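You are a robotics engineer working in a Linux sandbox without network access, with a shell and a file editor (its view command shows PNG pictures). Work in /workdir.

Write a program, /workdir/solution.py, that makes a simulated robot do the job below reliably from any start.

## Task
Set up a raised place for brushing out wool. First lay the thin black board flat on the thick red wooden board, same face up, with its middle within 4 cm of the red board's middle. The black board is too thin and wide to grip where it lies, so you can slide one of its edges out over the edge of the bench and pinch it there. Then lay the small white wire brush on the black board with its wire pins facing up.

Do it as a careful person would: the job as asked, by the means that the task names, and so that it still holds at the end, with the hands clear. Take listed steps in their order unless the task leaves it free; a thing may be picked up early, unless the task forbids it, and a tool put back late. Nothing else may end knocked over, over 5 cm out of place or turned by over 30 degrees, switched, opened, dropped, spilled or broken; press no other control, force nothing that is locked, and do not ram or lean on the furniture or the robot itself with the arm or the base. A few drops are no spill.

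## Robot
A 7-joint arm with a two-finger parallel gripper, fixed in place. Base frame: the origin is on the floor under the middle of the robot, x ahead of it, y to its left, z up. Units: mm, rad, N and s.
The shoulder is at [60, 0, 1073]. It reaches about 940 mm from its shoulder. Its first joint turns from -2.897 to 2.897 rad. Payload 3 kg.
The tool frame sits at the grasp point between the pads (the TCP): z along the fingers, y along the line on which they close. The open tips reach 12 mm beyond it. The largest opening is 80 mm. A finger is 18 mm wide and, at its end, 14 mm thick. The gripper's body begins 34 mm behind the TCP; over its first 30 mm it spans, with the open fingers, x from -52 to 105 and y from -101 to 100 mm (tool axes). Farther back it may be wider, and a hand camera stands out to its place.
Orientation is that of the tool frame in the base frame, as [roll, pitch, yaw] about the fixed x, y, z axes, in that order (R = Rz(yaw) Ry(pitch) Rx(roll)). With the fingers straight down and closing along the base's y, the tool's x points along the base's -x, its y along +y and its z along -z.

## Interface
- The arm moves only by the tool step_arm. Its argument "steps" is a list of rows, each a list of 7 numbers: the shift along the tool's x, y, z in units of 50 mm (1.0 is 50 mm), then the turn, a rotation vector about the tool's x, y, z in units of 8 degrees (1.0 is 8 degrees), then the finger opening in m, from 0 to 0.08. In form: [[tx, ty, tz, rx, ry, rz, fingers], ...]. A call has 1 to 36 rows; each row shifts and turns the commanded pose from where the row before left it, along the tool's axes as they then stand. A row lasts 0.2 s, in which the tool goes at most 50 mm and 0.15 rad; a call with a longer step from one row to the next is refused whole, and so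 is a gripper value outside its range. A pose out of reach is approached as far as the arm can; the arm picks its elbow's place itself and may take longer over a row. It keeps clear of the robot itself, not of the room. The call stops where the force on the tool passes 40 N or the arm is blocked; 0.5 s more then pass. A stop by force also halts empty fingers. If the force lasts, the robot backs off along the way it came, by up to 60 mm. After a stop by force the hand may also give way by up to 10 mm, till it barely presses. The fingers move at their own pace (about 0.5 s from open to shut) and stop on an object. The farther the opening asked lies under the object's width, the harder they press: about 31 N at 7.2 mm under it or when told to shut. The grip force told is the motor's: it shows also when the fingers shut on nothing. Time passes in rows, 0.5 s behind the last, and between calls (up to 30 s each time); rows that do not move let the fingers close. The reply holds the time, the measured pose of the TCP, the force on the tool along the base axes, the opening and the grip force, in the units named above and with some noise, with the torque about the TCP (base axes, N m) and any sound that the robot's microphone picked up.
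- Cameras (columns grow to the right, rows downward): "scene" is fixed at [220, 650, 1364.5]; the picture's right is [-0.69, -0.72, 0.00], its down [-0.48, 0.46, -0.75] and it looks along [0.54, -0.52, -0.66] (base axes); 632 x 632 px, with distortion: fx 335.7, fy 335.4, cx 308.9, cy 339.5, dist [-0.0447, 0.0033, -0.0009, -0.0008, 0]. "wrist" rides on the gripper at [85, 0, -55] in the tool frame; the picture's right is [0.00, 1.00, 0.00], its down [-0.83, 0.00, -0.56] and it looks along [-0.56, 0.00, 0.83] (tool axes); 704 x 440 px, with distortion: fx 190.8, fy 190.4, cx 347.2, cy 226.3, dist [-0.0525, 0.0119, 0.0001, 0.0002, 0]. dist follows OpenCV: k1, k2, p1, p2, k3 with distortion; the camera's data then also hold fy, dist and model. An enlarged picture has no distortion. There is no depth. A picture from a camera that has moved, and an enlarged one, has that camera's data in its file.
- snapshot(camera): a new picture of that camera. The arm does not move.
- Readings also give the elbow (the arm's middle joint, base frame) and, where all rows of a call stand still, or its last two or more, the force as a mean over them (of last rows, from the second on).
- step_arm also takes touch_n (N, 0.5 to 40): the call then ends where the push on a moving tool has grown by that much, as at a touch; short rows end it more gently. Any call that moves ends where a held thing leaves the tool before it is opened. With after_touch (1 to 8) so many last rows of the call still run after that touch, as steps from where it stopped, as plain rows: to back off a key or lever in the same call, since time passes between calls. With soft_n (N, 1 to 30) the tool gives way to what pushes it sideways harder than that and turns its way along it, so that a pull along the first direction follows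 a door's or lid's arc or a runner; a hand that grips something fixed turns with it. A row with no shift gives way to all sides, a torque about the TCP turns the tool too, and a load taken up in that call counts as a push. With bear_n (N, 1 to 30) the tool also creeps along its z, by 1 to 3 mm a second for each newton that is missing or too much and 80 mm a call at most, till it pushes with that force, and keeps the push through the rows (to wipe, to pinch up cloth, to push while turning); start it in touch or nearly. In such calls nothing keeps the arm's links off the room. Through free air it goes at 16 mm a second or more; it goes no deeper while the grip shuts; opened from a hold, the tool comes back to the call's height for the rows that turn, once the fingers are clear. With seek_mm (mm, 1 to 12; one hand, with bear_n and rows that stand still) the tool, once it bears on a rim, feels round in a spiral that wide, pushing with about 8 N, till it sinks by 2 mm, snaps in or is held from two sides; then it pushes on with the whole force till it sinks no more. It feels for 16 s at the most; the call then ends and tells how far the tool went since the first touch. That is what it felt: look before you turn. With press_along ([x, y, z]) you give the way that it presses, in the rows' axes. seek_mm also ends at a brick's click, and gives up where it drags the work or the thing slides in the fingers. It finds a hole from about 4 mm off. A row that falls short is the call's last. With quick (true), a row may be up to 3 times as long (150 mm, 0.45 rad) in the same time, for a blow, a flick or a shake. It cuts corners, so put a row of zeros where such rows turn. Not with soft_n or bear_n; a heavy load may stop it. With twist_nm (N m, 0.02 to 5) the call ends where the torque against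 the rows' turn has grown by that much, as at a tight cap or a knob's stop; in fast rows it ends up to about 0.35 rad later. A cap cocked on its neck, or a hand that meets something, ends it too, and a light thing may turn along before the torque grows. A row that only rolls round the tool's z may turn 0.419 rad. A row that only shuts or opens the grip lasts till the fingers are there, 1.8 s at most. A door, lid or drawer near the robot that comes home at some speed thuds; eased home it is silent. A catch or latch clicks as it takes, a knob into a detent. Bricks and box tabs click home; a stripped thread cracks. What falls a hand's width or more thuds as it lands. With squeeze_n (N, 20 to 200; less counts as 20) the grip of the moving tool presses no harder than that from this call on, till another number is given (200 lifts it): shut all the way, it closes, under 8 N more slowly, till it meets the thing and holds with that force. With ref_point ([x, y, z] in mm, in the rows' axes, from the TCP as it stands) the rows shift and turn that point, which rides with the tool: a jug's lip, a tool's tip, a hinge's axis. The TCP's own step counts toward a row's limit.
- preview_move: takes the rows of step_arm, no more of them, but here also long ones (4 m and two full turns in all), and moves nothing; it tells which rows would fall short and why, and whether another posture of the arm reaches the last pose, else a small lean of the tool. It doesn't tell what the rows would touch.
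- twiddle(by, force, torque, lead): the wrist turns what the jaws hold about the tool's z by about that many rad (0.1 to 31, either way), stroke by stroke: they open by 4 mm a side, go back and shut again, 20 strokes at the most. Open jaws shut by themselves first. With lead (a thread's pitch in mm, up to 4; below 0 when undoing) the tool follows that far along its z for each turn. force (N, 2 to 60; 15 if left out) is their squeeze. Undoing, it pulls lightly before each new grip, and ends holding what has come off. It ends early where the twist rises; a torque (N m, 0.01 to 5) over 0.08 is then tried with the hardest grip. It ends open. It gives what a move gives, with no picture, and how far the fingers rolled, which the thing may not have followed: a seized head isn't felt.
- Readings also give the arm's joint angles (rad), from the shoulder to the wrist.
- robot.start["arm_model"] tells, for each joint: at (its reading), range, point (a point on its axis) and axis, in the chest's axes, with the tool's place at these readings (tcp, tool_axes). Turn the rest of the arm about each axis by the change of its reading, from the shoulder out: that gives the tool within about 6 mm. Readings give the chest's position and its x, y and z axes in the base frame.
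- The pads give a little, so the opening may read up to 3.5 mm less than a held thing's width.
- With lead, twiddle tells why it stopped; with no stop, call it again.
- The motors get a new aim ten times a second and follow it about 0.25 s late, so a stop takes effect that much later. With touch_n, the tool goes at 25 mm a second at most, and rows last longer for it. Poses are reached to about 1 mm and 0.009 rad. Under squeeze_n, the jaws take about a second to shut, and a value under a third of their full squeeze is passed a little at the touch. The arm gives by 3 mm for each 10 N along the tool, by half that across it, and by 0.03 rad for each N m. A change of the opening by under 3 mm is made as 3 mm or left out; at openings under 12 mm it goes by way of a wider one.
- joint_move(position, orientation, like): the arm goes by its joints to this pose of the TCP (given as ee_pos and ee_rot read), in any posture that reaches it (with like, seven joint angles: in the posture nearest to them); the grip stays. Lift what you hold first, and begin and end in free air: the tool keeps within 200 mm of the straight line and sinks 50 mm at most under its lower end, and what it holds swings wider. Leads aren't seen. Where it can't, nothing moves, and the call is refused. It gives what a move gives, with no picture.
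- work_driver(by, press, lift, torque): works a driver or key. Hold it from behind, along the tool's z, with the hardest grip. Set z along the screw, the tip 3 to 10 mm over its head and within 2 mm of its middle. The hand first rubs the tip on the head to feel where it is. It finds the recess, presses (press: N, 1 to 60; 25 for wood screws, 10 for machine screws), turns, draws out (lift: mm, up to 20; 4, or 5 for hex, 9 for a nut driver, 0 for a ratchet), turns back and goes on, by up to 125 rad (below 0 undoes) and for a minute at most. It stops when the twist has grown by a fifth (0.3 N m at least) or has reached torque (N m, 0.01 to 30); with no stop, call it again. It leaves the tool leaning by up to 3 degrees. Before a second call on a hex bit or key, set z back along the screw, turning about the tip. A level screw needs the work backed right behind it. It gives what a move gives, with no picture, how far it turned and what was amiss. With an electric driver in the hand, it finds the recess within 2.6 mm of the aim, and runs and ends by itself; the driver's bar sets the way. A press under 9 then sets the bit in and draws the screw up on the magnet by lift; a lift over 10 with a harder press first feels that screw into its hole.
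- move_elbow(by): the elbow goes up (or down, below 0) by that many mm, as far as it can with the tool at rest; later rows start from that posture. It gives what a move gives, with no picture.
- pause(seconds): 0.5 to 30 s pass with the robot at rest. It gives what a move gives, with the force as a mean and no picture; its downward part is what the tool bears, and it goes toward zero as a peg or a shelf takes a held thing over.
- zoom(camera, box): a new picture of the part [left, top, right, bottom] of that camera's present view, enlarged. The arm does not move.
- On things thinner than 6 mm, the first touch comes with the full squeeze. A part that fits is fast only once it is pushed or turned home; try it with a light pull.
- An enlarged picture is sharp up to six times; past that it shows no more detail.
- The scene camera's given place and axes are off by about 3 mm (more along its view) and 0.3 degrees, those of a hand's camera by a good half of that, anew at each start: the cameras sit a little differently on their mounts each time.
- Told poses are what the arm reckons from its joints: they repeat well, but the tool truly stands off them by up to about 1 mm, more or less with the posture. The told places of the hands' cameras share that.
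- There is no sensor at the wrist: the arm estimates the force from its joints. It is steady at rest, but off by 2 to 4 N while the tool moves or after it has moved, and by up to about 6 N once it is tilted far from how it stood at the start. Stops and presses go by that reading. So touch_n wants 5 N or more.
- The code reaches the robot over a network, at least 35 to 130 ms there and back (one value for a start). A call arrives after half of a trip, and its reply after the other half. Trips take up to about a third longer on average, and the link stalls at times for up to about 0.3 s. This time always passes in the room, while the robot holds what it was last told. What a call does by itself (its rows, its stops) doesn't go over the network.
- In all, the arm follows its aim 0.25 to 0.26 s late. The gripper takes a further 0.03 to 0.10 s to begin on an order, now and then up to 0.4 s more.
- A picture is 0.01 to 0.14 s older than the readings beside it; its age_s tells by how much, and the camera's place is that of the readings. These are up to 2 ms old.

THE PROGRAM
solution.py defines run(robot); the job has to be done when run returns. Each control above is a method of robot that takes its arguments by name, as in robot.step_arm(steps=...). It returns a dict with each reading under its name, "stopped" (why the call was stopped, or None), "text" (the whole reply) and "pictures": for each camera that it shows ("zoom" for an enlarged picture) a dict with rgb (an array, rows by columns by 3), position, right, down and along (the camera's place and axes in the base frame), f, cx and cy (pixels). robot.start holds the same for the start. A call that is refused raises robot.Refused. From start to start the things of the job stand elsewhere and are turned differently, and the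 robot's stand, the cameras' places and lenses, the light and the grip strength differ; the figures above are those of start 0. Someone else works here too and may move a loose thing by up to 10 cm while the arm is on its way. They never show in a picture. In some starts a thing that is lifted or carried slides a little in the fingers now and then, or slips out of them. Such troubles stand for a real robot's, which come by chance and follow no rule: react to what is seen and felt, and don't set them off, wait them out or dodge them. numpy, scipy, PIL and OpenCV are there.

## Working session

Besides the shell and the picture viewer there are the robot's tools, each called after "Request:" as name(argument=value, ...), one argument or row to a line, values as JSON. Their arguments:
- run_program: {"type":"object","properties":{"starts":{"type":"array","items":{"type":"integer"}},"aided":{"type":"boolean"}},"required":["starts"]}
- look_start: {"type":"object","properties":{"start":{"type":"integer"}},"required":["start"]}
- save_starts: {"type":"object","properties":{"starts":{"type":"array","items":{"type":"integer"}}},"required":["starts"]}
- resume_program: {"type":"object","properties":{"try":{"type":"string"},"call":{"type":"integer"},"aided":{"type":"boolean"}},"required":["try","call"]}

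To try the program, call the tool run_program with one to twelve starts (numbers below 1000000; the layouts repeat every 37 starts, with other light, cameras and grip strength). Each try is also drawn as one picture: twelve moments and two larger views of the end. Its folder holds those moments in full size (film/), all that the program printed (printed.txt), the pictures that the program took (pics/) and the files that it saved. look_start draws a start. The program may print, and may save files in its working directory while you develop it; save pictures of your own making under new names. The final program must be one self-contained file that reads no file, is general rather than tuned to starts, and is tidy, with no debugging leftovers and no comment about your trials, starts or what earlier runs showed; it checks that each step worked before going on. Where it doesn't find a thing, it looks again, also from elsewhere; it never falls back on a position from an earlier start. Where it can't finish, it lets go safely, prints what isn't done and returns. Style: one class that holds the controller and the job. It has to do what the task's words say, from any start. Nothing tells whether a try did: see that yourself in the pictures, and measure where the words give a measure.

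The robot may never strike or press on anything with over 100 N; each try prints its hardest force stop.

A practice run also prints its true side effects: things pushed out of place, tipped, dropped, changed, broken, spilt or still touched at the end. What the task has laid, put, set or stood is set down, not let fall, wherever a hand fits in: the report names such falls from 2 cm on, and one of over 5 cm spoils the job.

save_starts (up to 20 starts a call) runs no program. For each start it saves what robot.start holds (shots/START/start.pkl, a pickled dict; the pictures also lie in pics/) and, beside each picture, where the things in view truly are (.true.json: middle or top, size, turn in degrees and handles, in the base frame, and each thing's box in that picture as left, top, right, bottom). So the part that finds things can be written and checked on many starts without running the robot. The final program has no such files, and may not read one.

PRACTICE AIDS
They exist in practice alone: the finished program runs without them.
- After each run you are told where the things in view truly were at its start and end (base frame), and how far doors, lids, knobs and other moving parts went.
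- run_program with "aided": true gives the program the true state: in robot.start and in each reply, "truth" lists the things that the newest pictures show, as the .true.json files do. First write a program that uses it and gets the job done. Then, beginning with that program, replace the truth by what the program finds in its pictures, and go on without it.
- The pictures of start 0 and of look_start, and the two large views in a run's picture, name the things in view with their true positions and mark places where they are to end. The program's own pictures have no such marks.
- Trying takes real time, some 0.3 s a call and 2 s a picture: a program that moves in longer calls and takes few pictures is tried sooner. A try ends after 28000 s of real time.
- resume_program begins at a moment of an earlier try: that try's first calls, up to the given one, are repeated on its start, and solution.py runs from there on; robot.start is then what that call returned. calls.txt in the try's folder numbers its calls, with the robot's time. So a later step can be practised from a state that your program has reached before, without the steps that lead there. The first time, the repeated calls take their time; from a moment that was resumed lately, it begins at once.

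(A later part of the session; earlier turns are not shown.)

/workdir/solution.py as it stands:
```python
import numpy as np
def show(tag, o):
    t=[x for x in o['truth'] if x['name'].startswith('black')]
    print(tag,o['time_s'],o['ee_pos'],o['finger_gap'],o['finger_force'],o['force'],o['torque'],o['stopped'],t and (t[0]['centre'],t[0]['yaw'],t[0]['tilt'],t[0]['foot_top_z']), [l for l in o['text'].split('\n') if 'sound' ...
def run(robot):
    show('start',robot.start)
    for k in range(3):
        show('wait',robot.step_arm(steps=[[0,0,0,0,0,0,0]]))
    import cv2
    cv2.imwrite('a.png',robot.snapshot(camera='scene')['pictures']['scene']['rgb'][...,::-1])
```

```bash
cd /workdir && sed -n 420,900p main.py
```

```text
        return np.where(image + view.maps[kind.cover] > -1, np.maximum(image, covered), image)

    def match(self, view, kind, heights, centre, reach):
        """The best rough pose of a thing: most of its colour inside its outline, least around it."""
        step = 4.0 if kind is BRUSH else 8.0
        size = int(np.linalg.norm(kind.outline, axis=1).max() / step) + 5
        places = self.grid(centre, reach + size * step, step)
        image = self.evidence(view, kind, 0)
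        tops = [self.sample(view, image, at(places, z + kind.thick)) for z in heights]
        best = Record(score=-np.inf)
        for yaw in np.radians(np.arange(0, 360 if kind is BRUSH else 180, 7.5)):
            def filled(outline):
                corners = np.round(16 * (turned(outline, yaw) / step + size)).astype(np.int32)
                return cv2.fillPoly(np.zeros((2 * size + 1,) * 2, np.float32), [corners], 1, shift=4)

            body = filled(kind.outline)
            around = cv2.dilate(body, np.ones((7, 7))) - body
            if kind is BRUSH:
                body = body - filled(PIN_FIELD)
            for z, top in zip(heights, tops):
                scores = cv2.matchTemplate(top, body / body.sum() - around / around.sum(), cv2.TM_CCORR)
                _, score, _, (column, row) = cv2.minMaxLoc(scores)
                if score > best.score:
                    best = Record(kind=kind, xy=places[row + size, column + size], yaw=yaw, z=z,
                                  slope=np.zeros(2), score=score)
        return best

    def fit(self, view, thing, free_height=False):
        """A thing's pose, fitted to the ends of its colour near a rough one; None if they do not fit.

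        Besides its place and heading, either its height or the fringe of its colour is fitted.
        """
        kind, thing = thing.kind, Record(**vars(thing))
        own, whole = self.evidence(view, kind, -1), self.evidence(view, kind, 1)
        local, local_normals = outline_points(kind, 2.0)
        across, fringe = np.linspace(-1, 1, 21), kind.fringe
        for reach in (9, 6, 4, 4, 4) if kind is BRUSH else (20, 14, 9, 6, 6, 6):
            points, normals = on_thing(thing, local), turned(local_normals, thing.yaw)
            away = np.sum(normals * (points - view.position[:2]), 1)
            heights = underside(thing, points) + kind.thick * (
                np.where(away > 0, 0.8, 0.4) if kind is BRUSH else away > 0)
            pixel = 1 / np.maximum(1e-3, np.linalg.norm(
                self.project(view, at(points + normals, heights)) - self.project(view, at(points, heights)), axis=1))
            span = np.maximum(reach, 2.5 * pixel)
            lines = at(points[:, None] + (span[:, None] * across)[..., None] * normals[:, None], heights[:, None])
            values, own_values = self.sample(view, whole, lines), self.sample(view, own, lines)
            covered = (own_values.max(1) < 0.3) & (values.max(1) > 0.5) | (values - own_values)[:, -1].astype(bool)
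            in_view = self.sample(view, view.seen, lines).min(1) > 0.99
            visible = in_view & ~covered
            crisp = visible & (values[:, :2].mean(1) > 0.5) & (values[:, -2:].mean(1) < -0.5)
            if crisp.sum() < 30:
                return None
            offsets = span * (values[:, 1:] + values[:, :-1]).mean(1) / 2 + fringe * pixel
            slopes = np.column_stack([normals, np.sum(normals * turned(points - thing.xy, np.pi / 2), 1) / 100,
                                      away / (view.position[2] - heights) if free_height else pixel])
            prior = np.diag([0.05, 0.05, 0.05, 0.05 if free_height else 10])
            weights = crisp * 1.0
            for _ in range(6):
                change = np.linalg.solve(slopes.T @ (slopes * weights[:, None]) + prior,
                                         slopes.T @ (weights * offsets))
                misfit = (offsets - slopes @ change) / np.maximum(1.5, 0.7 * pixel)
                weights = crisp / (1 + misfit ** 2)
            thing.xy, thing.yaw = thing.xy + change[:2], thing.yaw + change[2] / 100
            if free_height:
                thing.z += change[3]
            else:
                fringe = np.clip(fringe - change[3], kind.fringe - 1.2, kind.fringe + 1.2)
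        agreeing = crisp & (np.abs(misfit) < 1.6)
        thing.share, thing.in_view = agreeing.sum() / visible.sum(), in_view.mean()
        thing.support = np.linalg.eigvalsh(normals[agreeing].T @ normals[agreeing])[0]
        thing.fringe = fringe
        return thing if thing.support > 4 and agreeing.sum() > 0.6 * crisp.sum() else None

    def find(self, view, kind, heights, centre, reach, free_height=False):
        """Finds a thing at one of these heights, within reach of a place; None if it is not seen."""
        rough = self.match(view, kind, heights, centre, reach)
        return self.fit(view, rough, free_height) if rough.score > 0.8 else None

    def find_edge(self, view):
        """The bench edge: the straight end of the wood between the boards and the robot."""
        middle = (self.red.xy + self.black.xy) / 2
        depths, lengths = np.arange(-450.0, 0.0, 3), np.arange(-420.0, 420.0, 6)

        def wood(angle, origin, depths):
            places = origin + turned(np.stack(np.meshgrid(depths, lengths), -1), angle)
            return self.sample(view, view.maps["wood"], at(places, self.bench))

        def best_line(angle):
            profile = wood(angle, middle, depths).mean(0)
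            steps = np.convolve(profile, [0.5, 0.5, -0.2, -0.2, -0.2, -0.2, -0.2], "valid")
            return steps.max(), angle, depths[np.argmax(steps) + 5]

        outward = bearing(middle - self.shoulder[:2])
        score, angle, depth = max(best_line(outward + turn) for turn in np.radians(np.arange(-70, 70, 0.7)))
        origin = middle + depth * unit(angle)
        for reach in (9.0, 6.0, 6.0):
            values = wood(angle, origin, np.linspace(-reach, reach, 21))
            crisp = (values[:, -2:].mean(1) > 0.5) & (values[:, :2].mean(1) < -0.5) & np.all(values != 0, 1)
            if score < 0.6 or crisp.sum() < 30:
                return False
            offsets, weights = -reach * values.mean(1), crisp * 1.0
            for _ in range(5):
                line = np.polyfit(lengths, offsets, 1, w=weights)
                weights = crisp / np.hypot(1, offsets - np.polyval(line, lengths))
            origin, angle = origin + line[1] * unit(angle), angle - line[0]
        self.inward, self.edge = unit(angle), origin @ unit(angle)
        return True

    def rests(self, thing, bases):
        """The ways in which a thing may rest at its place: on the bench, flat on a base or leaning on its edge.

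        Where it barely overlaps a base, it may lean on it or lie on the bench against it.
        """
        outline = on_thing(thing, outline_points(thing.kind, 10)[0])
        weight = on_thing(thing, thing.kind.weight)
        rests = [dict(z=self.bench, slope=np.zeros(2), base=None, leans=False)]
        overlaps = [depth_inside(base, outline).max() for base in bases]
        for base, overlap in zip(bases, overlaps):
            top = base.z + base.kind.thick
            local = turned(weight - base.xy, -base.yaw)
            axis = np.argmax(np.abs(local) - base.kind.half)
            outward = np.sign(local[axis]) * unit(base.yaw + axis * np.pi / 2)
            brink = base.xy + base.kind.half[axis] * outward
            if depth_inside(base, weight) > 0:
                rests.append(dict(z=top, slope=np.zeros(2), base=base.kind, leans=False))
            elif overlap > 0:
                slope = outward * (self.bench - top) / np.max((outline - brink) @ outward)
                rests.append(dict(z=top + (thing.xy - brink) @ slope, slope=slope, base=None, leans=True))
        highest = max(rests, key=lambda rest: rest["z"] + (weight - thing.xy) @ rest["slope"])
        likely = [rests[0], highest] if highest["leans"] and max(overlaps) < 25 else [highest]
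        return [Record(**{**vars(thing), **rest}) for rest in likely]

    def refit(self, view, thing, bases):
        """Fits a thing's pose near a rough one, resting in the way that fits best; None if none fits."""
        for _ in range(2):
            thing = thing and best_fit(self.fit(view, rest) for rest in self.rests(thing, bases))
        return thing

    def locate(self, view, kind, bases, centre, reach):
        """Finds a thing that rests on the bench or on these bases, within reach of a place; else None."""
        rough = [self.match(view, kind, [z], centre, reach) for z in self.bench + np.array([0, 11, 22])]
        found = [self.refit(view, thing, bases) for thing in rough if thing.score > 0.8]
        return best_fit(thing for thing in found if thing and thing.share > 0.45 and thing.in_view > 0.6)

    def floor(self, points):
        """The height of what lies highest under these points: the bench or one of the boards."""
        return max([self.bench] + [board.z + board.kind.thick for board in (self.red, self.black)
                                   if depth_inside(board, points).max() > -3])

    def pins_up(self, view, brush):
        """Whether the head shows its dark field of pins rather than its white back."""
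        def brightness(middle, reach, height):
            places = on_thing(brush, self.grid(np.array(middle), reach, 2.0))
            return np.median(self.sample(view, view.value, at(places, underside(brush, places) + height)))

        return brightness([HEAD_MIDDLE, 0], 14, 20) < 0.8 * brightness([15, 0], 6, BRUSH.thick)

    def look_from(self, place, height=290, tilt=0.35):
        """A picture by the hand camera from above a place, or from as near to there as the arm gets."""
        outward = bearing(place - self.shoulder[:2]) if self.edge is None else bearing(self.inward)
        axes = hand_down(outward + np.pi, tilt)
        self.opening = 0.08
        self.travel(self.within_reach(at(place, self.bench + height) - axes @ CAMERA, axes), axes)
        return self.picture("wrist")

    def lookouts(self, place):
        """A place to look from, followed by others around it."""
        return [place] + [place + 130 * unit(angle) for angle in np.radians([0, 90, 180, 270])]

    # ----------------------------------------------------------- finding things

    def spot_red(self):
        """Finds roughly where the red board lies and, by its size, how high; turns the arm if need be."""
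        views = [self.prepare(self.robot.start["pictures"][camera], camera) for camera in ("wrist", "scene")]
        level = self.position[2]
        heights = np.arange(level - 420, level - 120, 30)
        for turn in (0.8, 0.0, -0.8, -1.6, 1.6, None):
            red, view = max(((self.match(view, RED, heights, self.shoulder[:2], 900), view) for view in views),
                            key=lambda pair: pair[0].score)
            if red.score > 1.55:
                self.red = self.fit(view, red, free_height=True) or red
                self.bench = max(self.red.z, level - 310)
                return True
            if turn is not None:
                for angle in np.linspace(bearing(self.aim - self.shoulder), turn, 5)[1:]:
                    self.move(at(self.shoulder[:2] + 460 * unit(angle), level), hand_down(angle + np.pi))
                views = [self.picture("wrist"), self.picture("scene")]
        return False

    def survey(self):
        """Finds both boards and the bench's height and edge."""
        if not self.spot_red():
            return False
        place = self.red.xy
        for number in range(8):
            view = self.look_from(self.lookouts(place)[max(0, number - 3)])
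            heights = self.bench + np.arange(-120, 121, 30)
            red = self.find(view, RED, heights, self.red.xy, 250, free_height=True)
            if not red:
                continue
            self.red, place = red, red.xy
            if red.in_view < 0.85 or red.share < 0.75:
                continue
            self.bench = red.z
            self.black = self.find(view, BLACK, [self.bench], red.xy, 700)
            if self.black:
                place = (red.xy + self.black.xy) / 2
                if self.black.in_view > 0.8 and self.find_edge(view):
                    return True
        return False

    def look_at_boards(self):
        """Measures both boards anew from above."""
        for place in self.lookouts((self.red.xy + self.black.xy) / 2):
            view = self.look_from(place)
            if self.see_boards(view):
                return view
        return None

    def see_boards(self, view):
        """Takes both boards' poses from a picture, if it shows them well enough."""
        self.red.z = self.bench
        red = self.fit(view, self.red)
        if not red or red.share < 0.7:
            red = self.find(view, RED, [self.bench], self.red.xy, 250)
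        black = red and self.locate(view, BLACK, [red], self.black.xy, 450)
        if black:
            self.red, self.black = red, black
        return bool(black)

    def see_brush(self, view, centre, reach):
        """Takes the brush's pose from a picture, if it shows the brush within reach of a place."""
        brush = self.locate(view, BRUSH, [self.red, self.black], centre, reach)
        if brush:
            self.brush = brush
            brush.pins_up = self.pins_up(view, brush)
        return bool(brush)

    def look_for_brush(self, view):
        """Finds the brush in this picture or else in others: of where it was, and of all the bench."""
        behind = self.red.xy + 130 * self.inward
        along = turned(self.inward, np.pi / 2)
        places = [self.brush.xy - 60 * self.inward] if self.brush else []
        places += [behind + shift * along for shift in (-200, 200, -450, 0)]
        return self.see_brush(view, view.position[:2], 450) or any(
            self.see_brush(self.look_from(place, 260, 0.0), place, 450) for place in places)

    # --------------------------------------------------------- the black board

    @staticmethod
    def facing(board, direction):
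        """The board's axis nearest to a direction: its heading, and the half sizes along and across it."""
        quarter = round(wrap(bearing(direction) - board.yaw) / (np.pi / 2))
        return board.yaw + quarter * np.pi / 2, *np.roll(board.kind.half, quarter)

    def pushing_pose(self, tips, heading, lean):
        """Where the tool stands with its fingertips at a place, side by side across a heading.

        The camera is on the side nearer to the robot.
        """
        side = heading + np.pi * (unit(heading) @ (self.black.xy - self.shoulder[:2]) > 0)
        return tips + at(-TIP * np.sin(lean) * unit(side), tip_drop(lean)), hand_down(side, lean)

    def shove(self, direction, goal, goal_heading):
        """Sets both fingertips behind a side of the black board and slides it to a goal and a heading.

        If that side lies on the bench, the tips first feel for the bench. The hand leans as far as
        the arm needs it to.
        """
        heading, depth, _ = self.facing(self.black, direction)
        tips = at(self.black.xy - (depth + FINGER_HALF_WIDTH + RUN_UP) * unit(heading),
                  self.bench + (RED.thick if self.black.base else 0))
        poses = [self.pushing_pose(tips, heading, lean) for lean in np.radians([0, 8, 16, 24, 32])]
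        start, axes = max(poses, key=lambda pose: min(20, self.room_along([(pose[0] + 70 * UP, pose[1]), pose])[1]))
        self.opening = 0.08
        if not self.travel(start + 70 * UP, axes):
            return
        seen = self.fit(self.picture("wrist"), self.black)
        if not seen or np.linalg.norm(seen.xy - self.black.xy) > RUN_UP or not self.move(start + 22 * UP, speed=100):
            return
        if not self.black.base and tips[:2] @ self.inward > self.edge + 15:
            self.lower_to(start[2] - 12, 17, speed=5)
            error = self.position[2] - start[2]
            if error > 11:
                return
            self.bench, self.bench_felt, start = self.bench + error, True, start + error * UP
            self.move(start + SKIM * UP)
        elif not self.lower_to(start[2] + SKIM, 1.5):
            return
        turn = Rotation.from_rotvec(UP * wrap(goal_heading - heading)).as_matrix()
        reach = turn @ (start - at(self.black.xy - RUN_UP * unit(heading), 0))
        self.move(at(goal, SKIM) + reach, turn @ axes, speed=45)
        self.move(self.aim - at(5 * unit(goal_heading), 0), speed=45)

    def slide_out(self):
        """Draws the black board by its far side till its near side juts out over the bench edge."""
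        black = self.black
        _, depth, _ = self.facing(black, -self.inward)
        goal = black.xy + (self.edge - OVERHANG + depth - black.xy @ self.inward) * self.inward
        self.shove(-self.inward, goal, bearing(-self.inward))

    def plan_carry(self):
        """Chooses the corner to pinch and where to set the board down; None if no corner juts out."""
        black, red, plans = self.black, self.red, []
        heading, depth, breadth = self.facing(black, self.inward)
        for side, slant, turn, short in product((1, -1), np.radians([25, 35, 45, 55]),
                                                np.radians([0, 10, 20, 30]), (0, 25, 50, 75)):
            corner = turned([PINCH_DEPTH - depth, side * (PINCH_DEPTH - breadth)], heading)
            pick_axes = hand_level(heading + side * slant, side)
            put_axes = hand_level(heading + side * (slant - turn), side)
            pick = black.xy + corner
            if pick @ self.inward + self.hand_front(pick_axes) > self.edge - 5:
                continue
            corner = turned(corner, -side * turn)
            put = red.xy + corner + short * turned(self.inward, -side * np.pi / 2)
            put += min(0, self.edge - 7 - self.hand_front(put_axes) - put @ self.inward) * self.inward
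            margin = depth_inside(red, put - corner)
            merit = min(margin, 42) - 0.12 * short - 12 * turn - 3 * abs(slant - 0.6)
            plans.append(Record(merit=merit, margin=margin, side=side, pick_axes=pick_axes, put_axes=put_axes,
                                pick=at(pick, underside(black, pick) + BLACK.thick / 2 + 0.5),
                                put=at(put, self.bench + RED.thick + BLACK.thick / 2)))
        best = None
        for plan in sorted(plans, key=lambda plan: -plan.merit):
            if plan.margin < (15 if black.leans else -50) or best and plan.merit < best.merit:
                continue
            path = [(position, plan.put_axes) for position in np.linspace(plan.pick, plan.put, 4)]
            plan.posture, room = self.room_along([(plan.pick, plan.pick_axes)] + path)
            plan.merit -= max(0, 50 - room)
            if room > 20 and (best is None or plan.merit > best.merit):
                best = plan
        return best

    def hand_front(self, axes):
        """How far the hand reaches beyond the TCP toward the bench."""
        return np.max((HAND_CORNERS @ axes.T)[:, :2] @ self.inward)

    def carry(self, plan):
        """Pinches the jutting corner, carries the board low over the red one and sets it down on it.

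        If the carry fails with the board still in the fingers, it is set back where it was.
        """
        aside = at(turned(self.inward, -plan.side * np.pi / 2), 0)
        outside = plan.pick - 55 * plan.pick_axes[:, 2]
        above = at(outside[:2], self.bench + 180)
        self.opening = 0.044
        self.rise(180)
        if not self.swing(above, plan.pick_axes, self.posture(above, plan.pick_axes, plan.posture)[0]):
            return
        if self.move(outside) and self.move(plan.pick, speed=50):
            self.set_fingers(0)
            over = plan.put + CLEARANCE * UP
            lifted = at(plan.pick[:2], over[2])
            abreast = over + aside * ((lifted - over) @ aside)
            if self.bear(BLACK.thick, (lifted, plan.pick_axes, 40), (abreast, plan.put_axes, 50),
                         (over, plan.put_axes, 50)):
                self.lower_to(plan.put[2] - 0.5, 3)
            elif self.gap > 2:
                self.move(at(plan.pick[:2], self.aim[2]), plan.pick_axes, 50)
                self.move(plan.pick, speed=15)
            if self.gap > 2:
                self.set_fingers(44)
        self.move(self.aim + 70 * aside - at(12 * self.inward, 0), speed=100)
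        self.move(at(outside[:2], self.aim[2]) + 30 * aside)
        self.move(above, plan.pick_axes)

    def centre(self):
        """Nudges the black board toward the red board's middle, across the bench edge first."""
        black, red = self.black, self.red
        ahead = unit(self.facing(red, self.inward)[0])
        along = turned(ahead, np.pi / 2)
        miss = red.xy - black.xy
        if abs(miss @ ahead) < 6:
            ahead, along = along, ahead
        ahead = ahead * np.sign(miss @ ahead)
        drift = np.clip(miss @ along, -0.25 * (miss @ ahead), 0.25 * (miss @ ahead))
        goal = black.xy + (miss @ ahead) * ahead + drift * along
        self.nudges += 1
        self.shove(ahead, goal, bearing(ahead))

    def push_uphill(self):
        """Pushes the black board, which leans on the red one, by its low side till it lies on the red one."""
        black = self.black
        uphill = unit(bearing(black.slope))
        goal = black.xy + (45 - depth_inside(self.red, black.xy)) * uphill
        self.shove(uphill, goal, self.facing(black, uphill)[0])

    def lay_board(self):
        """Takes the next step that brings the black board onto the red one."""
        plan = self.bench_felt and self.plan_carry()
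        if plan:
            self.carry(plan)
        elif self.black.leans:
            self.push_uphill()
        else:
            self.slide_out()

    # --------------------------------------------------------------- the brush

    def grip_pose(self, grip, brush):
        """Where the tool stands to take a brush with this grip, the fingertips just above its underside."""
        spot = on_thing(brush, grip.spot)
        height = underside(brush, spot) + SKIM + tip_drop(grip.lean)
        return at(spot, height), hand_down(brush.yaw + grip.heading, grip.lean)

    def choose_grip(self):
        """Chooses a grip that the arm reaches and the boards leave room for; None if there is none.

        The handle near the head is best. Farther off, the hand leans and takes a wing of the head.
        """
        grips = []
        for lean in np.radians([0, 10, 20, 30, 38, 45]):
            ahead = TIP * np.sin(lean)
            for (place, width), way in product(HANDLE_GRIPS, (1, -1)):
                grips.append(Record(spot=[place + ahead, 0], heading=np.pi * (way < 0), lean=lean, width=width,
                                    opening=54, merit=-0.6 * place - 40 * lean - 3 * (way > 0)))
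            for side, way in product((1, -1), (1, -1) if lean == 0 else (1,)):
                spot = [HEAD_MIDDLE, -side * (22 + ahead + FINGER_HALF_WIDTH * np.cos(lean))]
                grips.append(Record(spot=spot, heading=way * side * np.pi / 2, lean=lean, width=HEAD_WIDTH,
                                    opening=80, merit=-15 - 25 * lean))
        best = None
        for grip in sorted(grips, key=lambda grip: -grip.merit):
            if best and grip.merit < best.merit:
                break
            position, axes = self.grip_pose(grip, self.brush)
            tips = position + at(CORNERS * [FINGER_HALF_WIDTH, grip.opening / 2 + FINGER_THICK], TIP) @ axes.T
            room = self.posture(position, axes)[1]
            grip.merit -= max(0, 45 - room) + 2 * max(0, tips[:, 2].min() - self.floor(tips[:, :2]) - SKIM)
            if room > 10 and tips[:, 2].min() > self.floor(tips[:, :2]) - 2 and (not best or grip.merit > best.merit):
                best = grip
        return best

    def reach_brush(self):
        """Brings the open fingers just above the brush, following it if it is moved; gives the grip, or None."""
        for _ in range(6):
            grip, expected = self.choose_grip(), self.brush
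            if grip is None:
                return None
            self.opening = grip.opening / 1000
            position, axes = self.grip_pose(grip, expected)
            if not self.travel(position - 75 * axes[:, 2], axes):
                return None
            if not self.see_brush(self.picture("wrist"), expected.xy, 150):
                return None
            if np.linalg.norm(self.brush.xy - expected.xy) < 12 and abs(self.brush.z - expected.z) < 4:
                position, axes = self.grip_pose(grip, self.brush)
                self.move(position + 33 * UP, axes, speed=100)
                seen = self.refit(self.picture("wrist"), self.brush, [self.red, self.black])
                if seen and seen.share > 0.4 and np.linalg.norm(seen.xy - self.brush.xy) < 6:
                    return grip
        return None

    def lay_brush(self):
        """Grips the brush, carries it low to the middle of the black board and sets it down there."""
        grip = self.reach_brush()
        if grip is None:
            return
        brush, black = self.brush, self.black
        goal = Record(xy=black.xy, yaw=brush.yaw + wrap(black.yaw - brush.yaw, np.pi),
                      z=black.z + BLACK.thick, slope=np.zeros(2))
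        (pick, pick_axes), (put, put_axes) = self.grip_pose(grip, brush), self.grip_pose(grip, goal)
        if self.lower_to(pick[2], 5):
            self.set_fingers(0)
            lowest = underside(brush, on_thing(brush, BRUSH.outline)).min()
            height = pick[2] + goal.z + CLEARANCE - lowest
            if self.bear(grip.width, (at(pick[:2], height), pick_axes, 60), (at(put[:2], height), put_axes, 110)):
                self.lower_to(put[2] - 1, 4)
            elif self.holds(grip.width):
                self.lower_to(pick[2], 4)
            self.set_fingers(grip.opening)
        self.move(self.aim + 40 * UP, speed=80)

    def brush_is_laid(self):
        outline = on_thing(self.brush, BRUSH.outline)
        return self.brush.base is BLACK and depth_inside(self.black, outline).min() > 12

    # ----------------------------------------------------------------- the job

    def assess(self):
        """Looks at the work; gives the step that is due, if there is one, and what is not done."""
        view = self.look_at_boards()
        if view is None:
```

```bash
cd /workdir && sed -n 893,930p main.py && cat dbg.py && cat main.py dbg.py > solution.py && cat brief.sh
```

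```text
        return self.brush.base is BLACK and depth_inside(self.black, outline).min() > 12

    # ----------------------------------------------------------------- the job

    def assess(self):
        """Looks at the work; gives the step that is due, if there is one, and what is not done."""
        view = self.look_at_boards()
        if view is None:
            return None, "the boards are no longer seen, so neither step is confirmed"
        miss = np.linalg.norm(self.black.xy - self.red.xy)
        if self.black.base is None:
            return self.lay_board, "the black board does not lie on the red board, nor the brush on it"
        if miss > (TOLERATED if self.brush else np.interp(self.nudges, (2, 6), (CENTRED, TOLERATED))):
            return self.centre, f"the black board lies {miss:.0f} mm off the red board's middle"
        if not self.look_for_brush(view):
            return None, "the brush is not laid, as it was not found"
        if not self.brush.pins_up:
            return None, "the brush does not lie with its pins up"
        if not self.brush_is_laid():
            return self.lay_brush, "the brush does not lie on the black board"
        return None, None

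    def work(self):
        """Looks, takes the step that is due and looks again, till the job is done; tells what is not done."""
        if not self.survey():
            return "neither step, as the boards or the bench edge were not found"
        step, undone = self.assess()
        for _ in range(MOST_STEPS):
            if step is None:
                break
            step()
            step, undone = self.assess()
        return undone


def run(robot):
    undone = Job(robot).work()
    print("Done." if undone is None else f"Not done: {undone}.")


# ---- development logging ----
import functools, traceback, time as _time
np.set_printoptions(linewidth=220, suppress=True, precision=1)
_log = open('log.txt', 'w')
def L(*a): print(*a, file=_log, flush=True)
_N = np.array([1, 1, 0]) / 2 ** .5; _T = np.array([1, -1, 0]) / 2 ** .5
def tnz(p): return np.array([p @ _T, p @ _N, p[2]])
TRUTH = {}
def held(o):
    if o['finger_force'] < 8: return ''
    t = TRUTH.get('black' if abs(o['ee_rot'][0]) < 2.2 else 'wire')
    return f"HELD {tnz(np.array(t['centre']))} y{t['yaw']} tilt{t['tilt']} {t['foot_top_z']}" if t else ''
class Spy:
    def __init__(s, r): s.r = r; s.start = r.start; s.Refused = r.Refused; s.n = 0; s.note(r.start)
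    def note(s, o):
        for x in o.get('truth') or []: TRUTH[x['name'].split()[0]] = x
    def __getattr__(s, k):
        def f(**kw):
            s.n += 1
            try: o = getattr(s.r, k)(**kw)
            except s.Refused as e: L('   REFUSED', k, e); raise
            s.note(o)
            if 'ee_pos' in o:
                extra = [l for l in o['text'].split('\n') if ':' not in l[:45] or 'sound' in l or 'hear' in l]
                L(f"   {s.n} {k[:5]} t{o['time_s']} {tnz(np.array(o['ee_pos']))} F{o['force']} gap {o['finger_gap']}/{o['finger_force']} q{np.array(o['joint angles']).round(1)}", (o['stopped'] or '')[:60], *([] if o['stopped'] else extra), held(o))
            else: L(f'   {s.n} {k} {kw}')
            return o
        return f
def err(th):
    if th is None: return 'None'
    t = TRUTH.get({'black': 'black', 'red': 'red', 'white': 'wire'}[th.kind.colour])
    o = f"{th.kind.colour} {tnz(at(th.xy, th.z))} yaw {np.degrees(th.yaw):.1f} sh {th.share:.2f} iv {th.in_view:.2f} su {th.support:.0f} fr {th.fringe:.1f}" + (' LEANS' if th.slope.any() else '')
    if t:
        e = tnz(at(th.xy - t['centre'][:2], th.z + (12.5 if th.kind is BRUSH else th.kind.thick / 2) - t['centre'][2]))
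        o += f" ERR {e} {np.degrees(wrap(th.yaw - np.radians(t['yaw']), np.pi / 2)):.1f} tilt {t['tilt']}"
    return o
def show(o):
    if isinstance(o, Record):
        if hasattr(o, 'rgb'): return 'view'
        if hasattr(o, 'share'): return err(o)
        return {k: (round(float(v), 2) if np.isscalar(v) and not isinstance(v, str) else v) for k, v in vars(o).items() if np.size(v) < 8 and k != 'kind'}
    return o
def wrapm(name, enter):
    f = getattr(Job, name)
    @functools.wraps(f)
    def g(self, *a, **k):
        if enter: L('>', name)
        o = f(self, *a, **k)
        if o is not None or not enter: L('  <', name, show(o))
        if name == 'find_edge' and o:
            t = TRUTH.get('red'); L('    edge', round(self.edge, 1), round(np.degrees(bearing(self.inward)), 2), 'red-edge', round(self.red.xy @ self.inward - self.edge - 130, 1))
        if name == 'see_boards' and o: L('    RED', err(self.red)); L('    BLACK', err(self.black), 'miss', round(np.linalg.norm(self.black.xy - self.red.xy), 1))
        if name == 'see_brush' and o: L('    BRUSH', err(self.brush), self.brush.pins_up)
        return o
    setattr(Job, name, g)
for n in 'survey push_uphill slide_out carry centre reach_brush lay_brush look_for_brush'.split(): wrapm(n, True)
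for n in 'fit find_edge see_boards see_brush plan_carry choose_grip lower_to'.split(): wrapm(n, False)
_prep = Job.prepare; _cnt = [0]
def prep(self, picture, camera):
    import pickle, copy, inspect
    if TRUTH:
        why = [f.function for f in inspect.stack()[1:9] if f.function not in ('g', 'picture', 'look_from', '<genexpr>', '<listcomp>')][0]
        st = {k: v for k, v in vars(self).items() if k != 'robot'}
        pic = dict(picture); pic['rgb'] = cv2.imencode('.png', pic['rgb'])[1]
        pickle.dump(dict(pic=pic, camera=camera, why=why, state=st, truth=dict(TRUTH)), open(f'view{_cnt[0]:02d}.pkl', 'wb')); L('   view', _cnt[0], why); _cnt[0] += 1
    return _prep(self, picture, camera)
Job.prepare = prep
_run = run
def run(robot):
    try: _run(Spy(robot))
    except Exception: L(traceback.format_exc()); raise
for d in runs/$1_*; do echo == $d; grep -E "TEST|^> (sl|ca|ce|lay|pu)|BLACK|plan_carry|out of reach|limit|left the" $d/log.txt | sed -n "${2:-5},40p" | awk '!/miss [0-7]\.[0-9]$/' | sed 's/np.float64//g; s/  */ /g' | cut -c1-130; done
```

Request:
run_program(
  starts=[2,0,60,61,72,70],
  aided=true,
)

```text
start 2: the program ran to its end; ended at 95 s after 56 calls; force stops 0; side effects: none; picture: runs/022_start2/film.png
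truly, at the start (base frame, mm): black sorting board middle [594.0, 99.0, 803.0], turned -45.0 degrees; red wooden board middle [389.0, 347.0, 809.0], turned 45.0 degrees; wire slicker brush middle [703.0, 329.0, 812.0], turned 45.0 degrees; cross-tip screwdriver middle [444.0, 530.0, 813.0], turned -41.0 degrees; wool scale tare button middle [282.0, 705.0, 819.0], slid to -0.0 (shut 0.0, open 2.0); thin gap gauge middle [483.0, 582.0, 807.0], turned -48.0 degrees; tool drawer middle [347.0, 474.0, 695.0], slid to 0.0 (shut 0.0, open 300.0); wool scale middle [297.0, 806.0, 809.0], turned -41.0 degrees; hand brush middle [527.0, 711.0, 839.0], turned -39.0 degrees
truly, at the end (base frame, mm): black sorting board middle [385.0, 345.0, 821.0], turned -45.0 degrees; red wooden board middle [389.0, 347.0, 809.0], turned 45.0 degrees; wire slicker brush middle [381.0, 343.0, 837.0], turned 45.0 degrees; cross-tip screwdriver middle [444.0, 530.0, 813.0], turned -41.0 degrees; thin gap gauge middle [483.0, 582.0, 807.0], turned -48.0 degrees; tool drawer middle [347.0, 474.0, 695.0], slid to 0.0 (shut 0.0, open 300.0); hand brush middle [527.0, 711.0, 839.0], turned -39.0 degrees; wool scale tare button middle [282.0, 705.0, 819.0], slid to -0.0 (shut 0.0, open 2.0)
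truly, parts that move: wool scale tare button slides from 0 (shut) to 2 (open) mm: -0 at the start, -0 to -0 on the way, -0 at the end; tool drawer slides from 0 (shut) to 300 (open) mm: 0 at the start, 0 to 0 on the way, 0 at the end; card drawer slides from 0 (shut) to 300 (open) mm: 0 at the start, 0 to 0 on the way, 0 at the end; small drum turns from 0 (shut) to 360 (open) degrees: 0 at the start, 0 to 0 on the way, 0 at the end; wing drawer slides from 0 (shut) to 300 (open) mm: 0 at the start, 0 to 0 on the way, 0 at the end; pulley side bearing block slides from -2 (shut) to 4 (open) mm: 0.1 at the start, 0.1 to 0.1 on the way, 0.1 at the end; pulley side rear cap screw turns from 0 (shut) to 360 (open) degrees: -0 at the start, -0 to -0 on the way, -0 at the end; pulley side front block screw turns from 0 (shut) to 360 (open) degrees: -0 at the start, -0 to -0 on the way, -0 at the end
Done.

start 0: the program ran to its end; ended at 105 s after 56 calls; force stops 0; side effects: none; picture: runs/022_start0/film.png
truly, at the start (base frame, mm): black sorting board middle [665.0, 170.0, 803.0], turned -45.0 degrees; red wooden board middle [459.0, 417.0, 809.0], turned 45.0 degrees; wire slicker brush middle [774.0, 400.0, 812.0], turned 45.0 degrees
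truly, at the end (base frame, mm): black sorting board middle [457.0, 415.0, 821.0], turned -45.0 degrees; red wooden board middle [459.0, 417.0, 809.0], turned 45.0 degrees; wire slicker brush middle [456.0, 415.0, 837.0], turned 46.0 degrees; cross-tip screwdriver middle [515.0, 600.0, 813.0], turned -41.0 degrees; thin gap gauge middle [553.0, 653.0, 807.0], turned -48.0 degrees; hand brush middle [597.0, 781.0, 839.0], turned -39.0 degrees; wool scale tare button middle [352.0, 776.0, 819.0], slid to -0.0 (shut 0.0, open 2.0)
truly, parts that move: tool drawer slides from 0 (shut) to 300 (open) mm: 0 at the start, 0 to 0 on the way, 0 at the end; wool scale tare button slides from 0 (shut) to 2 (open) mm: -0 at the start, -0 to -0 on the way, -0 at the end; small drum turns from 0 (shut) to 360 (open) degrees: 0 at the start, 0 to 0 on the way, 0 at the end; pulley side front block screw turns from 0 (shut) to 360 (open) degrees: -0 at the start, -0 to -0 on the way, -0 at the end; card drawer slides from 0 (shut) to 300 (open) mm: 0 at the start, 0 to 0 on the way, 0 at the end; pulley side rear cap screw turns from 0 (shut) to 360 (open) degrees: -0 at the start, -0 to -0 on the way, -0 at the end; pulley side bearing block slides from -2 (shut) to 4 (open) mm: 0.1 at the start, 0.1 to 0.1 on the way, 0.1 at the end
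Done.

start 60: the program ran to its end; ended at 99 s after 54 calls; force stops 0; side effects: none; picture: runs/022_start60/film.png
truly, at the start (base frame, mm): black sorting board middle [700.0, 135.0, 803.0], turned -45.0 degrees; red wooden board middle [495.0, 382.0, 809.0], turned 45.0 degrees; wire slicker brush middle [809.0, 364.0, 812.0], turned 45.0 degrees; tool drawer middle [453.0, 510.0, 695.0], slid to 0.0 (shut 0.0, open 300.0); cross-tip screwdriver middle [550.0, 565.0, 813.0], turned -41.0 degrees; wool scale tare button middle [388.0, 741.0, 819.0], slid to -0.0 (shut 0.0, open 2.0)
truly, at the end (base frame, mm): black sorting board middle [495.0, 384.0, 821.0], turned -45.0 degrees; red wooden board middle [495.0, 382.0, 809.0], turned 45.0 degrees; wire slicker brush middle [494.0, 383.0, 837.0], turned 45.0 degrees; cross-tip screwdriver middle [550.0, 565.0, 813.0], turned -41.0 degrees; thin gap gauge middle [589.0, 618.0, 807.0], turned -48.0 degrees; tool drawer middle [453.0, 510.0, 695.0], slid to 0.0 (shut 0.0, open 300.0); hand brush middle [633.0, 746.0, 839.0], turned -39.0 degrees; wool scale tare button middle [388.0, 741.0, 819.0], slid to -0.0 (shut 0.0, open 2.0)
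truly, parts that move: tool drawer slides from 0 (shut) to 300 (open) mm: 0 at the start, 0 to 0 on the way, 0 at the end; wool scale tare button slides from 0 (shut) to 2 (open) mm: -0 at the start, -0 to -0 on the way, -0 at the end; card drawer slides from 0 (shut) to 300 (open) mm: 0 at the start, 0 to 0 on the way, 0 at the end; small drum turns from 0 (shut) to 360 (open) degrees: 0 at the start, 0 to 0 on the way, 0 at the end; wing drawer slides from 0 (shut) to 300 (open) mm: 0 at the start, 0 to 0 on the way, 0 at the end; pulley side rear cap screw turns from 0 (shut) to 360 (open) degrees: -0 at the start, -0 to -0 on the way, -0 at the end; pulley side bearing block slides from -2 (shut) to 4 (open) mm: 0.1 at the start, 0.1 to 0.1 on the way, 0.1 at the end
Done.

start 61: the program ran to its end; ended at 100 s after 54 calls; force stops 0; side effects: none; picture: runs/022_start61/film.png
truly, at the start (base frame, mm): black sorting board middle [629.0, 205.0, 803.0], turned -45.0 degrees; red wooden board middle [424.0, 453.0, 809.0], turned 45.0 degrees; wire slicker brush middle [739.0, 435.0, 812.0], turned 45.0 degrees
truly, at the end (base frame, mm): black sorting board middle [422.0, 452.0, 821.0], turned -45.0 degrees; red wooden board middle [424.0, 453.0, 809.0], turned 45.0 degrees; wire slicker brush middle [418.0, 450.0, 837.0], turned 45.0 degrees; cross-tip screwdriver middle [480.0, 635.0, 813.0], turned -41.0 degrees; thin gap gauge middle [518.0, 688.0, 807.0], turned -48.0 degrees; hand brush middle [562.0, 817.0, 839.0], turned -39.0 degrees; wool scale tare button middle [317.0, 811.0, 819.0], slid to -0.0 (shut 0.0, open 2.0)
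truly, parts that move: tool drawer slides from 0 (shut) to 300 (open) mm: 0 at the start, 0 to 0 on the way, 0 at the end; wool scale tare button slides from 0 (shut) to 2 (open) mm: -0 at the start, -0 to -0 on the way, -0 at the end; small drum turns from 0 (shut) to 360 (open) degrees: 0 at the start, 0 to 0 on the way, 0 at the end; card drawer slides from 0 (shut) to 300 (open) mm: 0 at the start, 0 to 0 on the way, 0 at the end; pulley side rear cap screw turns from 0 (shut) to 360 (open) degrees: -0 at the start, -0 to -0 on the way, -0 at the end; pulley side front block screw turns from 0 (shut) to 360 (open) degrees: -0 at the start, -0 to -0 on the way, -0 at the end; pulley side bearing block slides from -2 (shut) to 4 (open) mm: 0.1 at the start, 0.1 to 0.1 on the way, 0.1 at the end
Done.

start 72: the program ran to its end; ended at 116 s after 62 calls; force stops 0; side effects: none; picture: runs/022_start72/film.png
truly, at the start (base frame, mm): black sorting board middle [700.0, 134.0, 803.0], turned -45.0 degrees; red wooden board middle [495.0, 382.0, 809.0], turned 45.0 degrees; wire slicker brush middle [810.0, 364.0, 812.0], turned 45.0 degrees; cross-tip screwdriver middle [551.0, 565.0, 813.0], turned -41.0 degrees
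truly, at the end (base frame, mm): black sorting board middle [491.0, 382.0, 821.0], turned -45.0 degrees; red wooden board middle [495.0, 382.0, 809.0], turned 45.0 degrees; wire slicker brush middle [488.0, 379.0, 837.0], turned 45.0 degrees; cross-tip screwdriver middle [551.0, 565.0, 813.0], turned -41.0 degrees; thin gap gauge middle [589.0, 617.0, 807.0], turned -48.0 degrees; tool drawer middle [453.0, 509.0, 695.0], slid to 0.0 (shut 0.0, open 300.0); hand brush middle [633.0, 746.0, 839.0], turned -39.0 degrees; wool scale tare button middle [388.0, 740.0, 819.0], slid to -0.0 (shut 0.0, open 2.0)
truly, parts that move: tool drawer slides from 0 (shut) to 300 (open) mm: 0 at the start, 0 to 0 on the way, 0 at the end; wool scale tare button slides from 0 (shut) to 2 (open) mm: -0 at the start, -0 to -0 on the way, -0 at the end; card drawer slides from 0 (shut) to 300 (open) mm: 0 at the start, 0 to 0 on the way, 0 at the end; small drum turns from 0 (shut) to 360 (open) degrees: 0 at the start, 0 to 0 on the way, 0 at the end; wing drawer slides from 0 (shut) to 300 (open) mm: 0 at the start, 0 to 0 on the way, 0 at the end; pulley side rear cap screw turns from 0 (shut) to 360 (open) degrees: -0 at the start, -0 to -0 on the way, -0 at the end; pulley side front block screw turns from 0 (shut) to 360 (open) degrees: -0 at the start, -0 to -0 on the way, -0 at the end; pulley side bearing block slides from -2 (shut) to 4 (open) mm: 0.1 at the start, 0.1 to 0.1 on the way, 0.1 at the end
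Done.

start 70: the program ran to its end; ended at 93 s after 54 calls; force stops 0; side effects: none; picture: runs/022_start70/film.png
truly, at the start (base frame, mm): black sorting board middle [559.0, 64.0, 803.0], turned -45.0 degrees; red wooden board middle [353.0, 311.0, 809.0], turned 45.0 degrees; wire slicker brush middle [668.0, 294.0, 812.0], turned 45.0 degrees; cross-tip screwdriver middle [409.0, 494.0, 813.0], turned -41.0 degrees; card drawer middle [665.0, 85.0, 695.0], slid to 0.0 (shut 0.0, open 300.0)
truly, at the end (base frame, mm): black sorting board middle [352.0, 311.0, 821.0], turned -45.0 degrees; red wooden board middle [353.0, 311.0, 809.0], turned 45.0 degrees; wire slicker brush middle [352.0, 309.0, 837.0], turned 45.0 degrees; cross-tip screwdriver middle [409.0, 494.0, 813.0], turned -41.0 degrees; thin gap gauge middle [447.0, 547.0, 807.0], turned -48.0 degrees; tool drawer middle [311.0, 439.0, 695.0], slid to 0.0 (shut 0.0, open 300.0); hand brush middle [491.0, 675.0, 839.0], turned -39.0 degrees; wool scale tare button middle [246.0, 670.0, 819.0], slid to -0.0 (shut 0.0, open 2.0)
truly, parts that move: card drawer slides from 0 (shut) to 300 (open) mm: 0 at the start, 0 to 0 on the way, 0 at the end; tool drawer slides from 0 (shut) to 300 (open) mm: 0 at the start, 0 to 0 on the way, 0 at the end; wool scale tare button slides from 0 (shut) to 2 (open) mm: -0 at the start, -0 to -0 on the way, -0 at the end; small drum turns from 0 (shut) to 360 (open) degrees: 0 at the start, 0 to 0 on the way, 0 at the end; wing drawer slides from 0 (shut) to 300 (open) mm: 0 at the start, 0 to 0 on the way, 0 at the end; pulley side bearing block slides from -2 (shut) to 4 (open) mm: 0.1 at the start, 0.1 to 0.1 on the way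, 0.1 at the end; pulley side front block screw turns from 0 (shut) to 360 (open) degrees: -0 at the start, -0 to -0 on the way, -0 at the end
Done.
```

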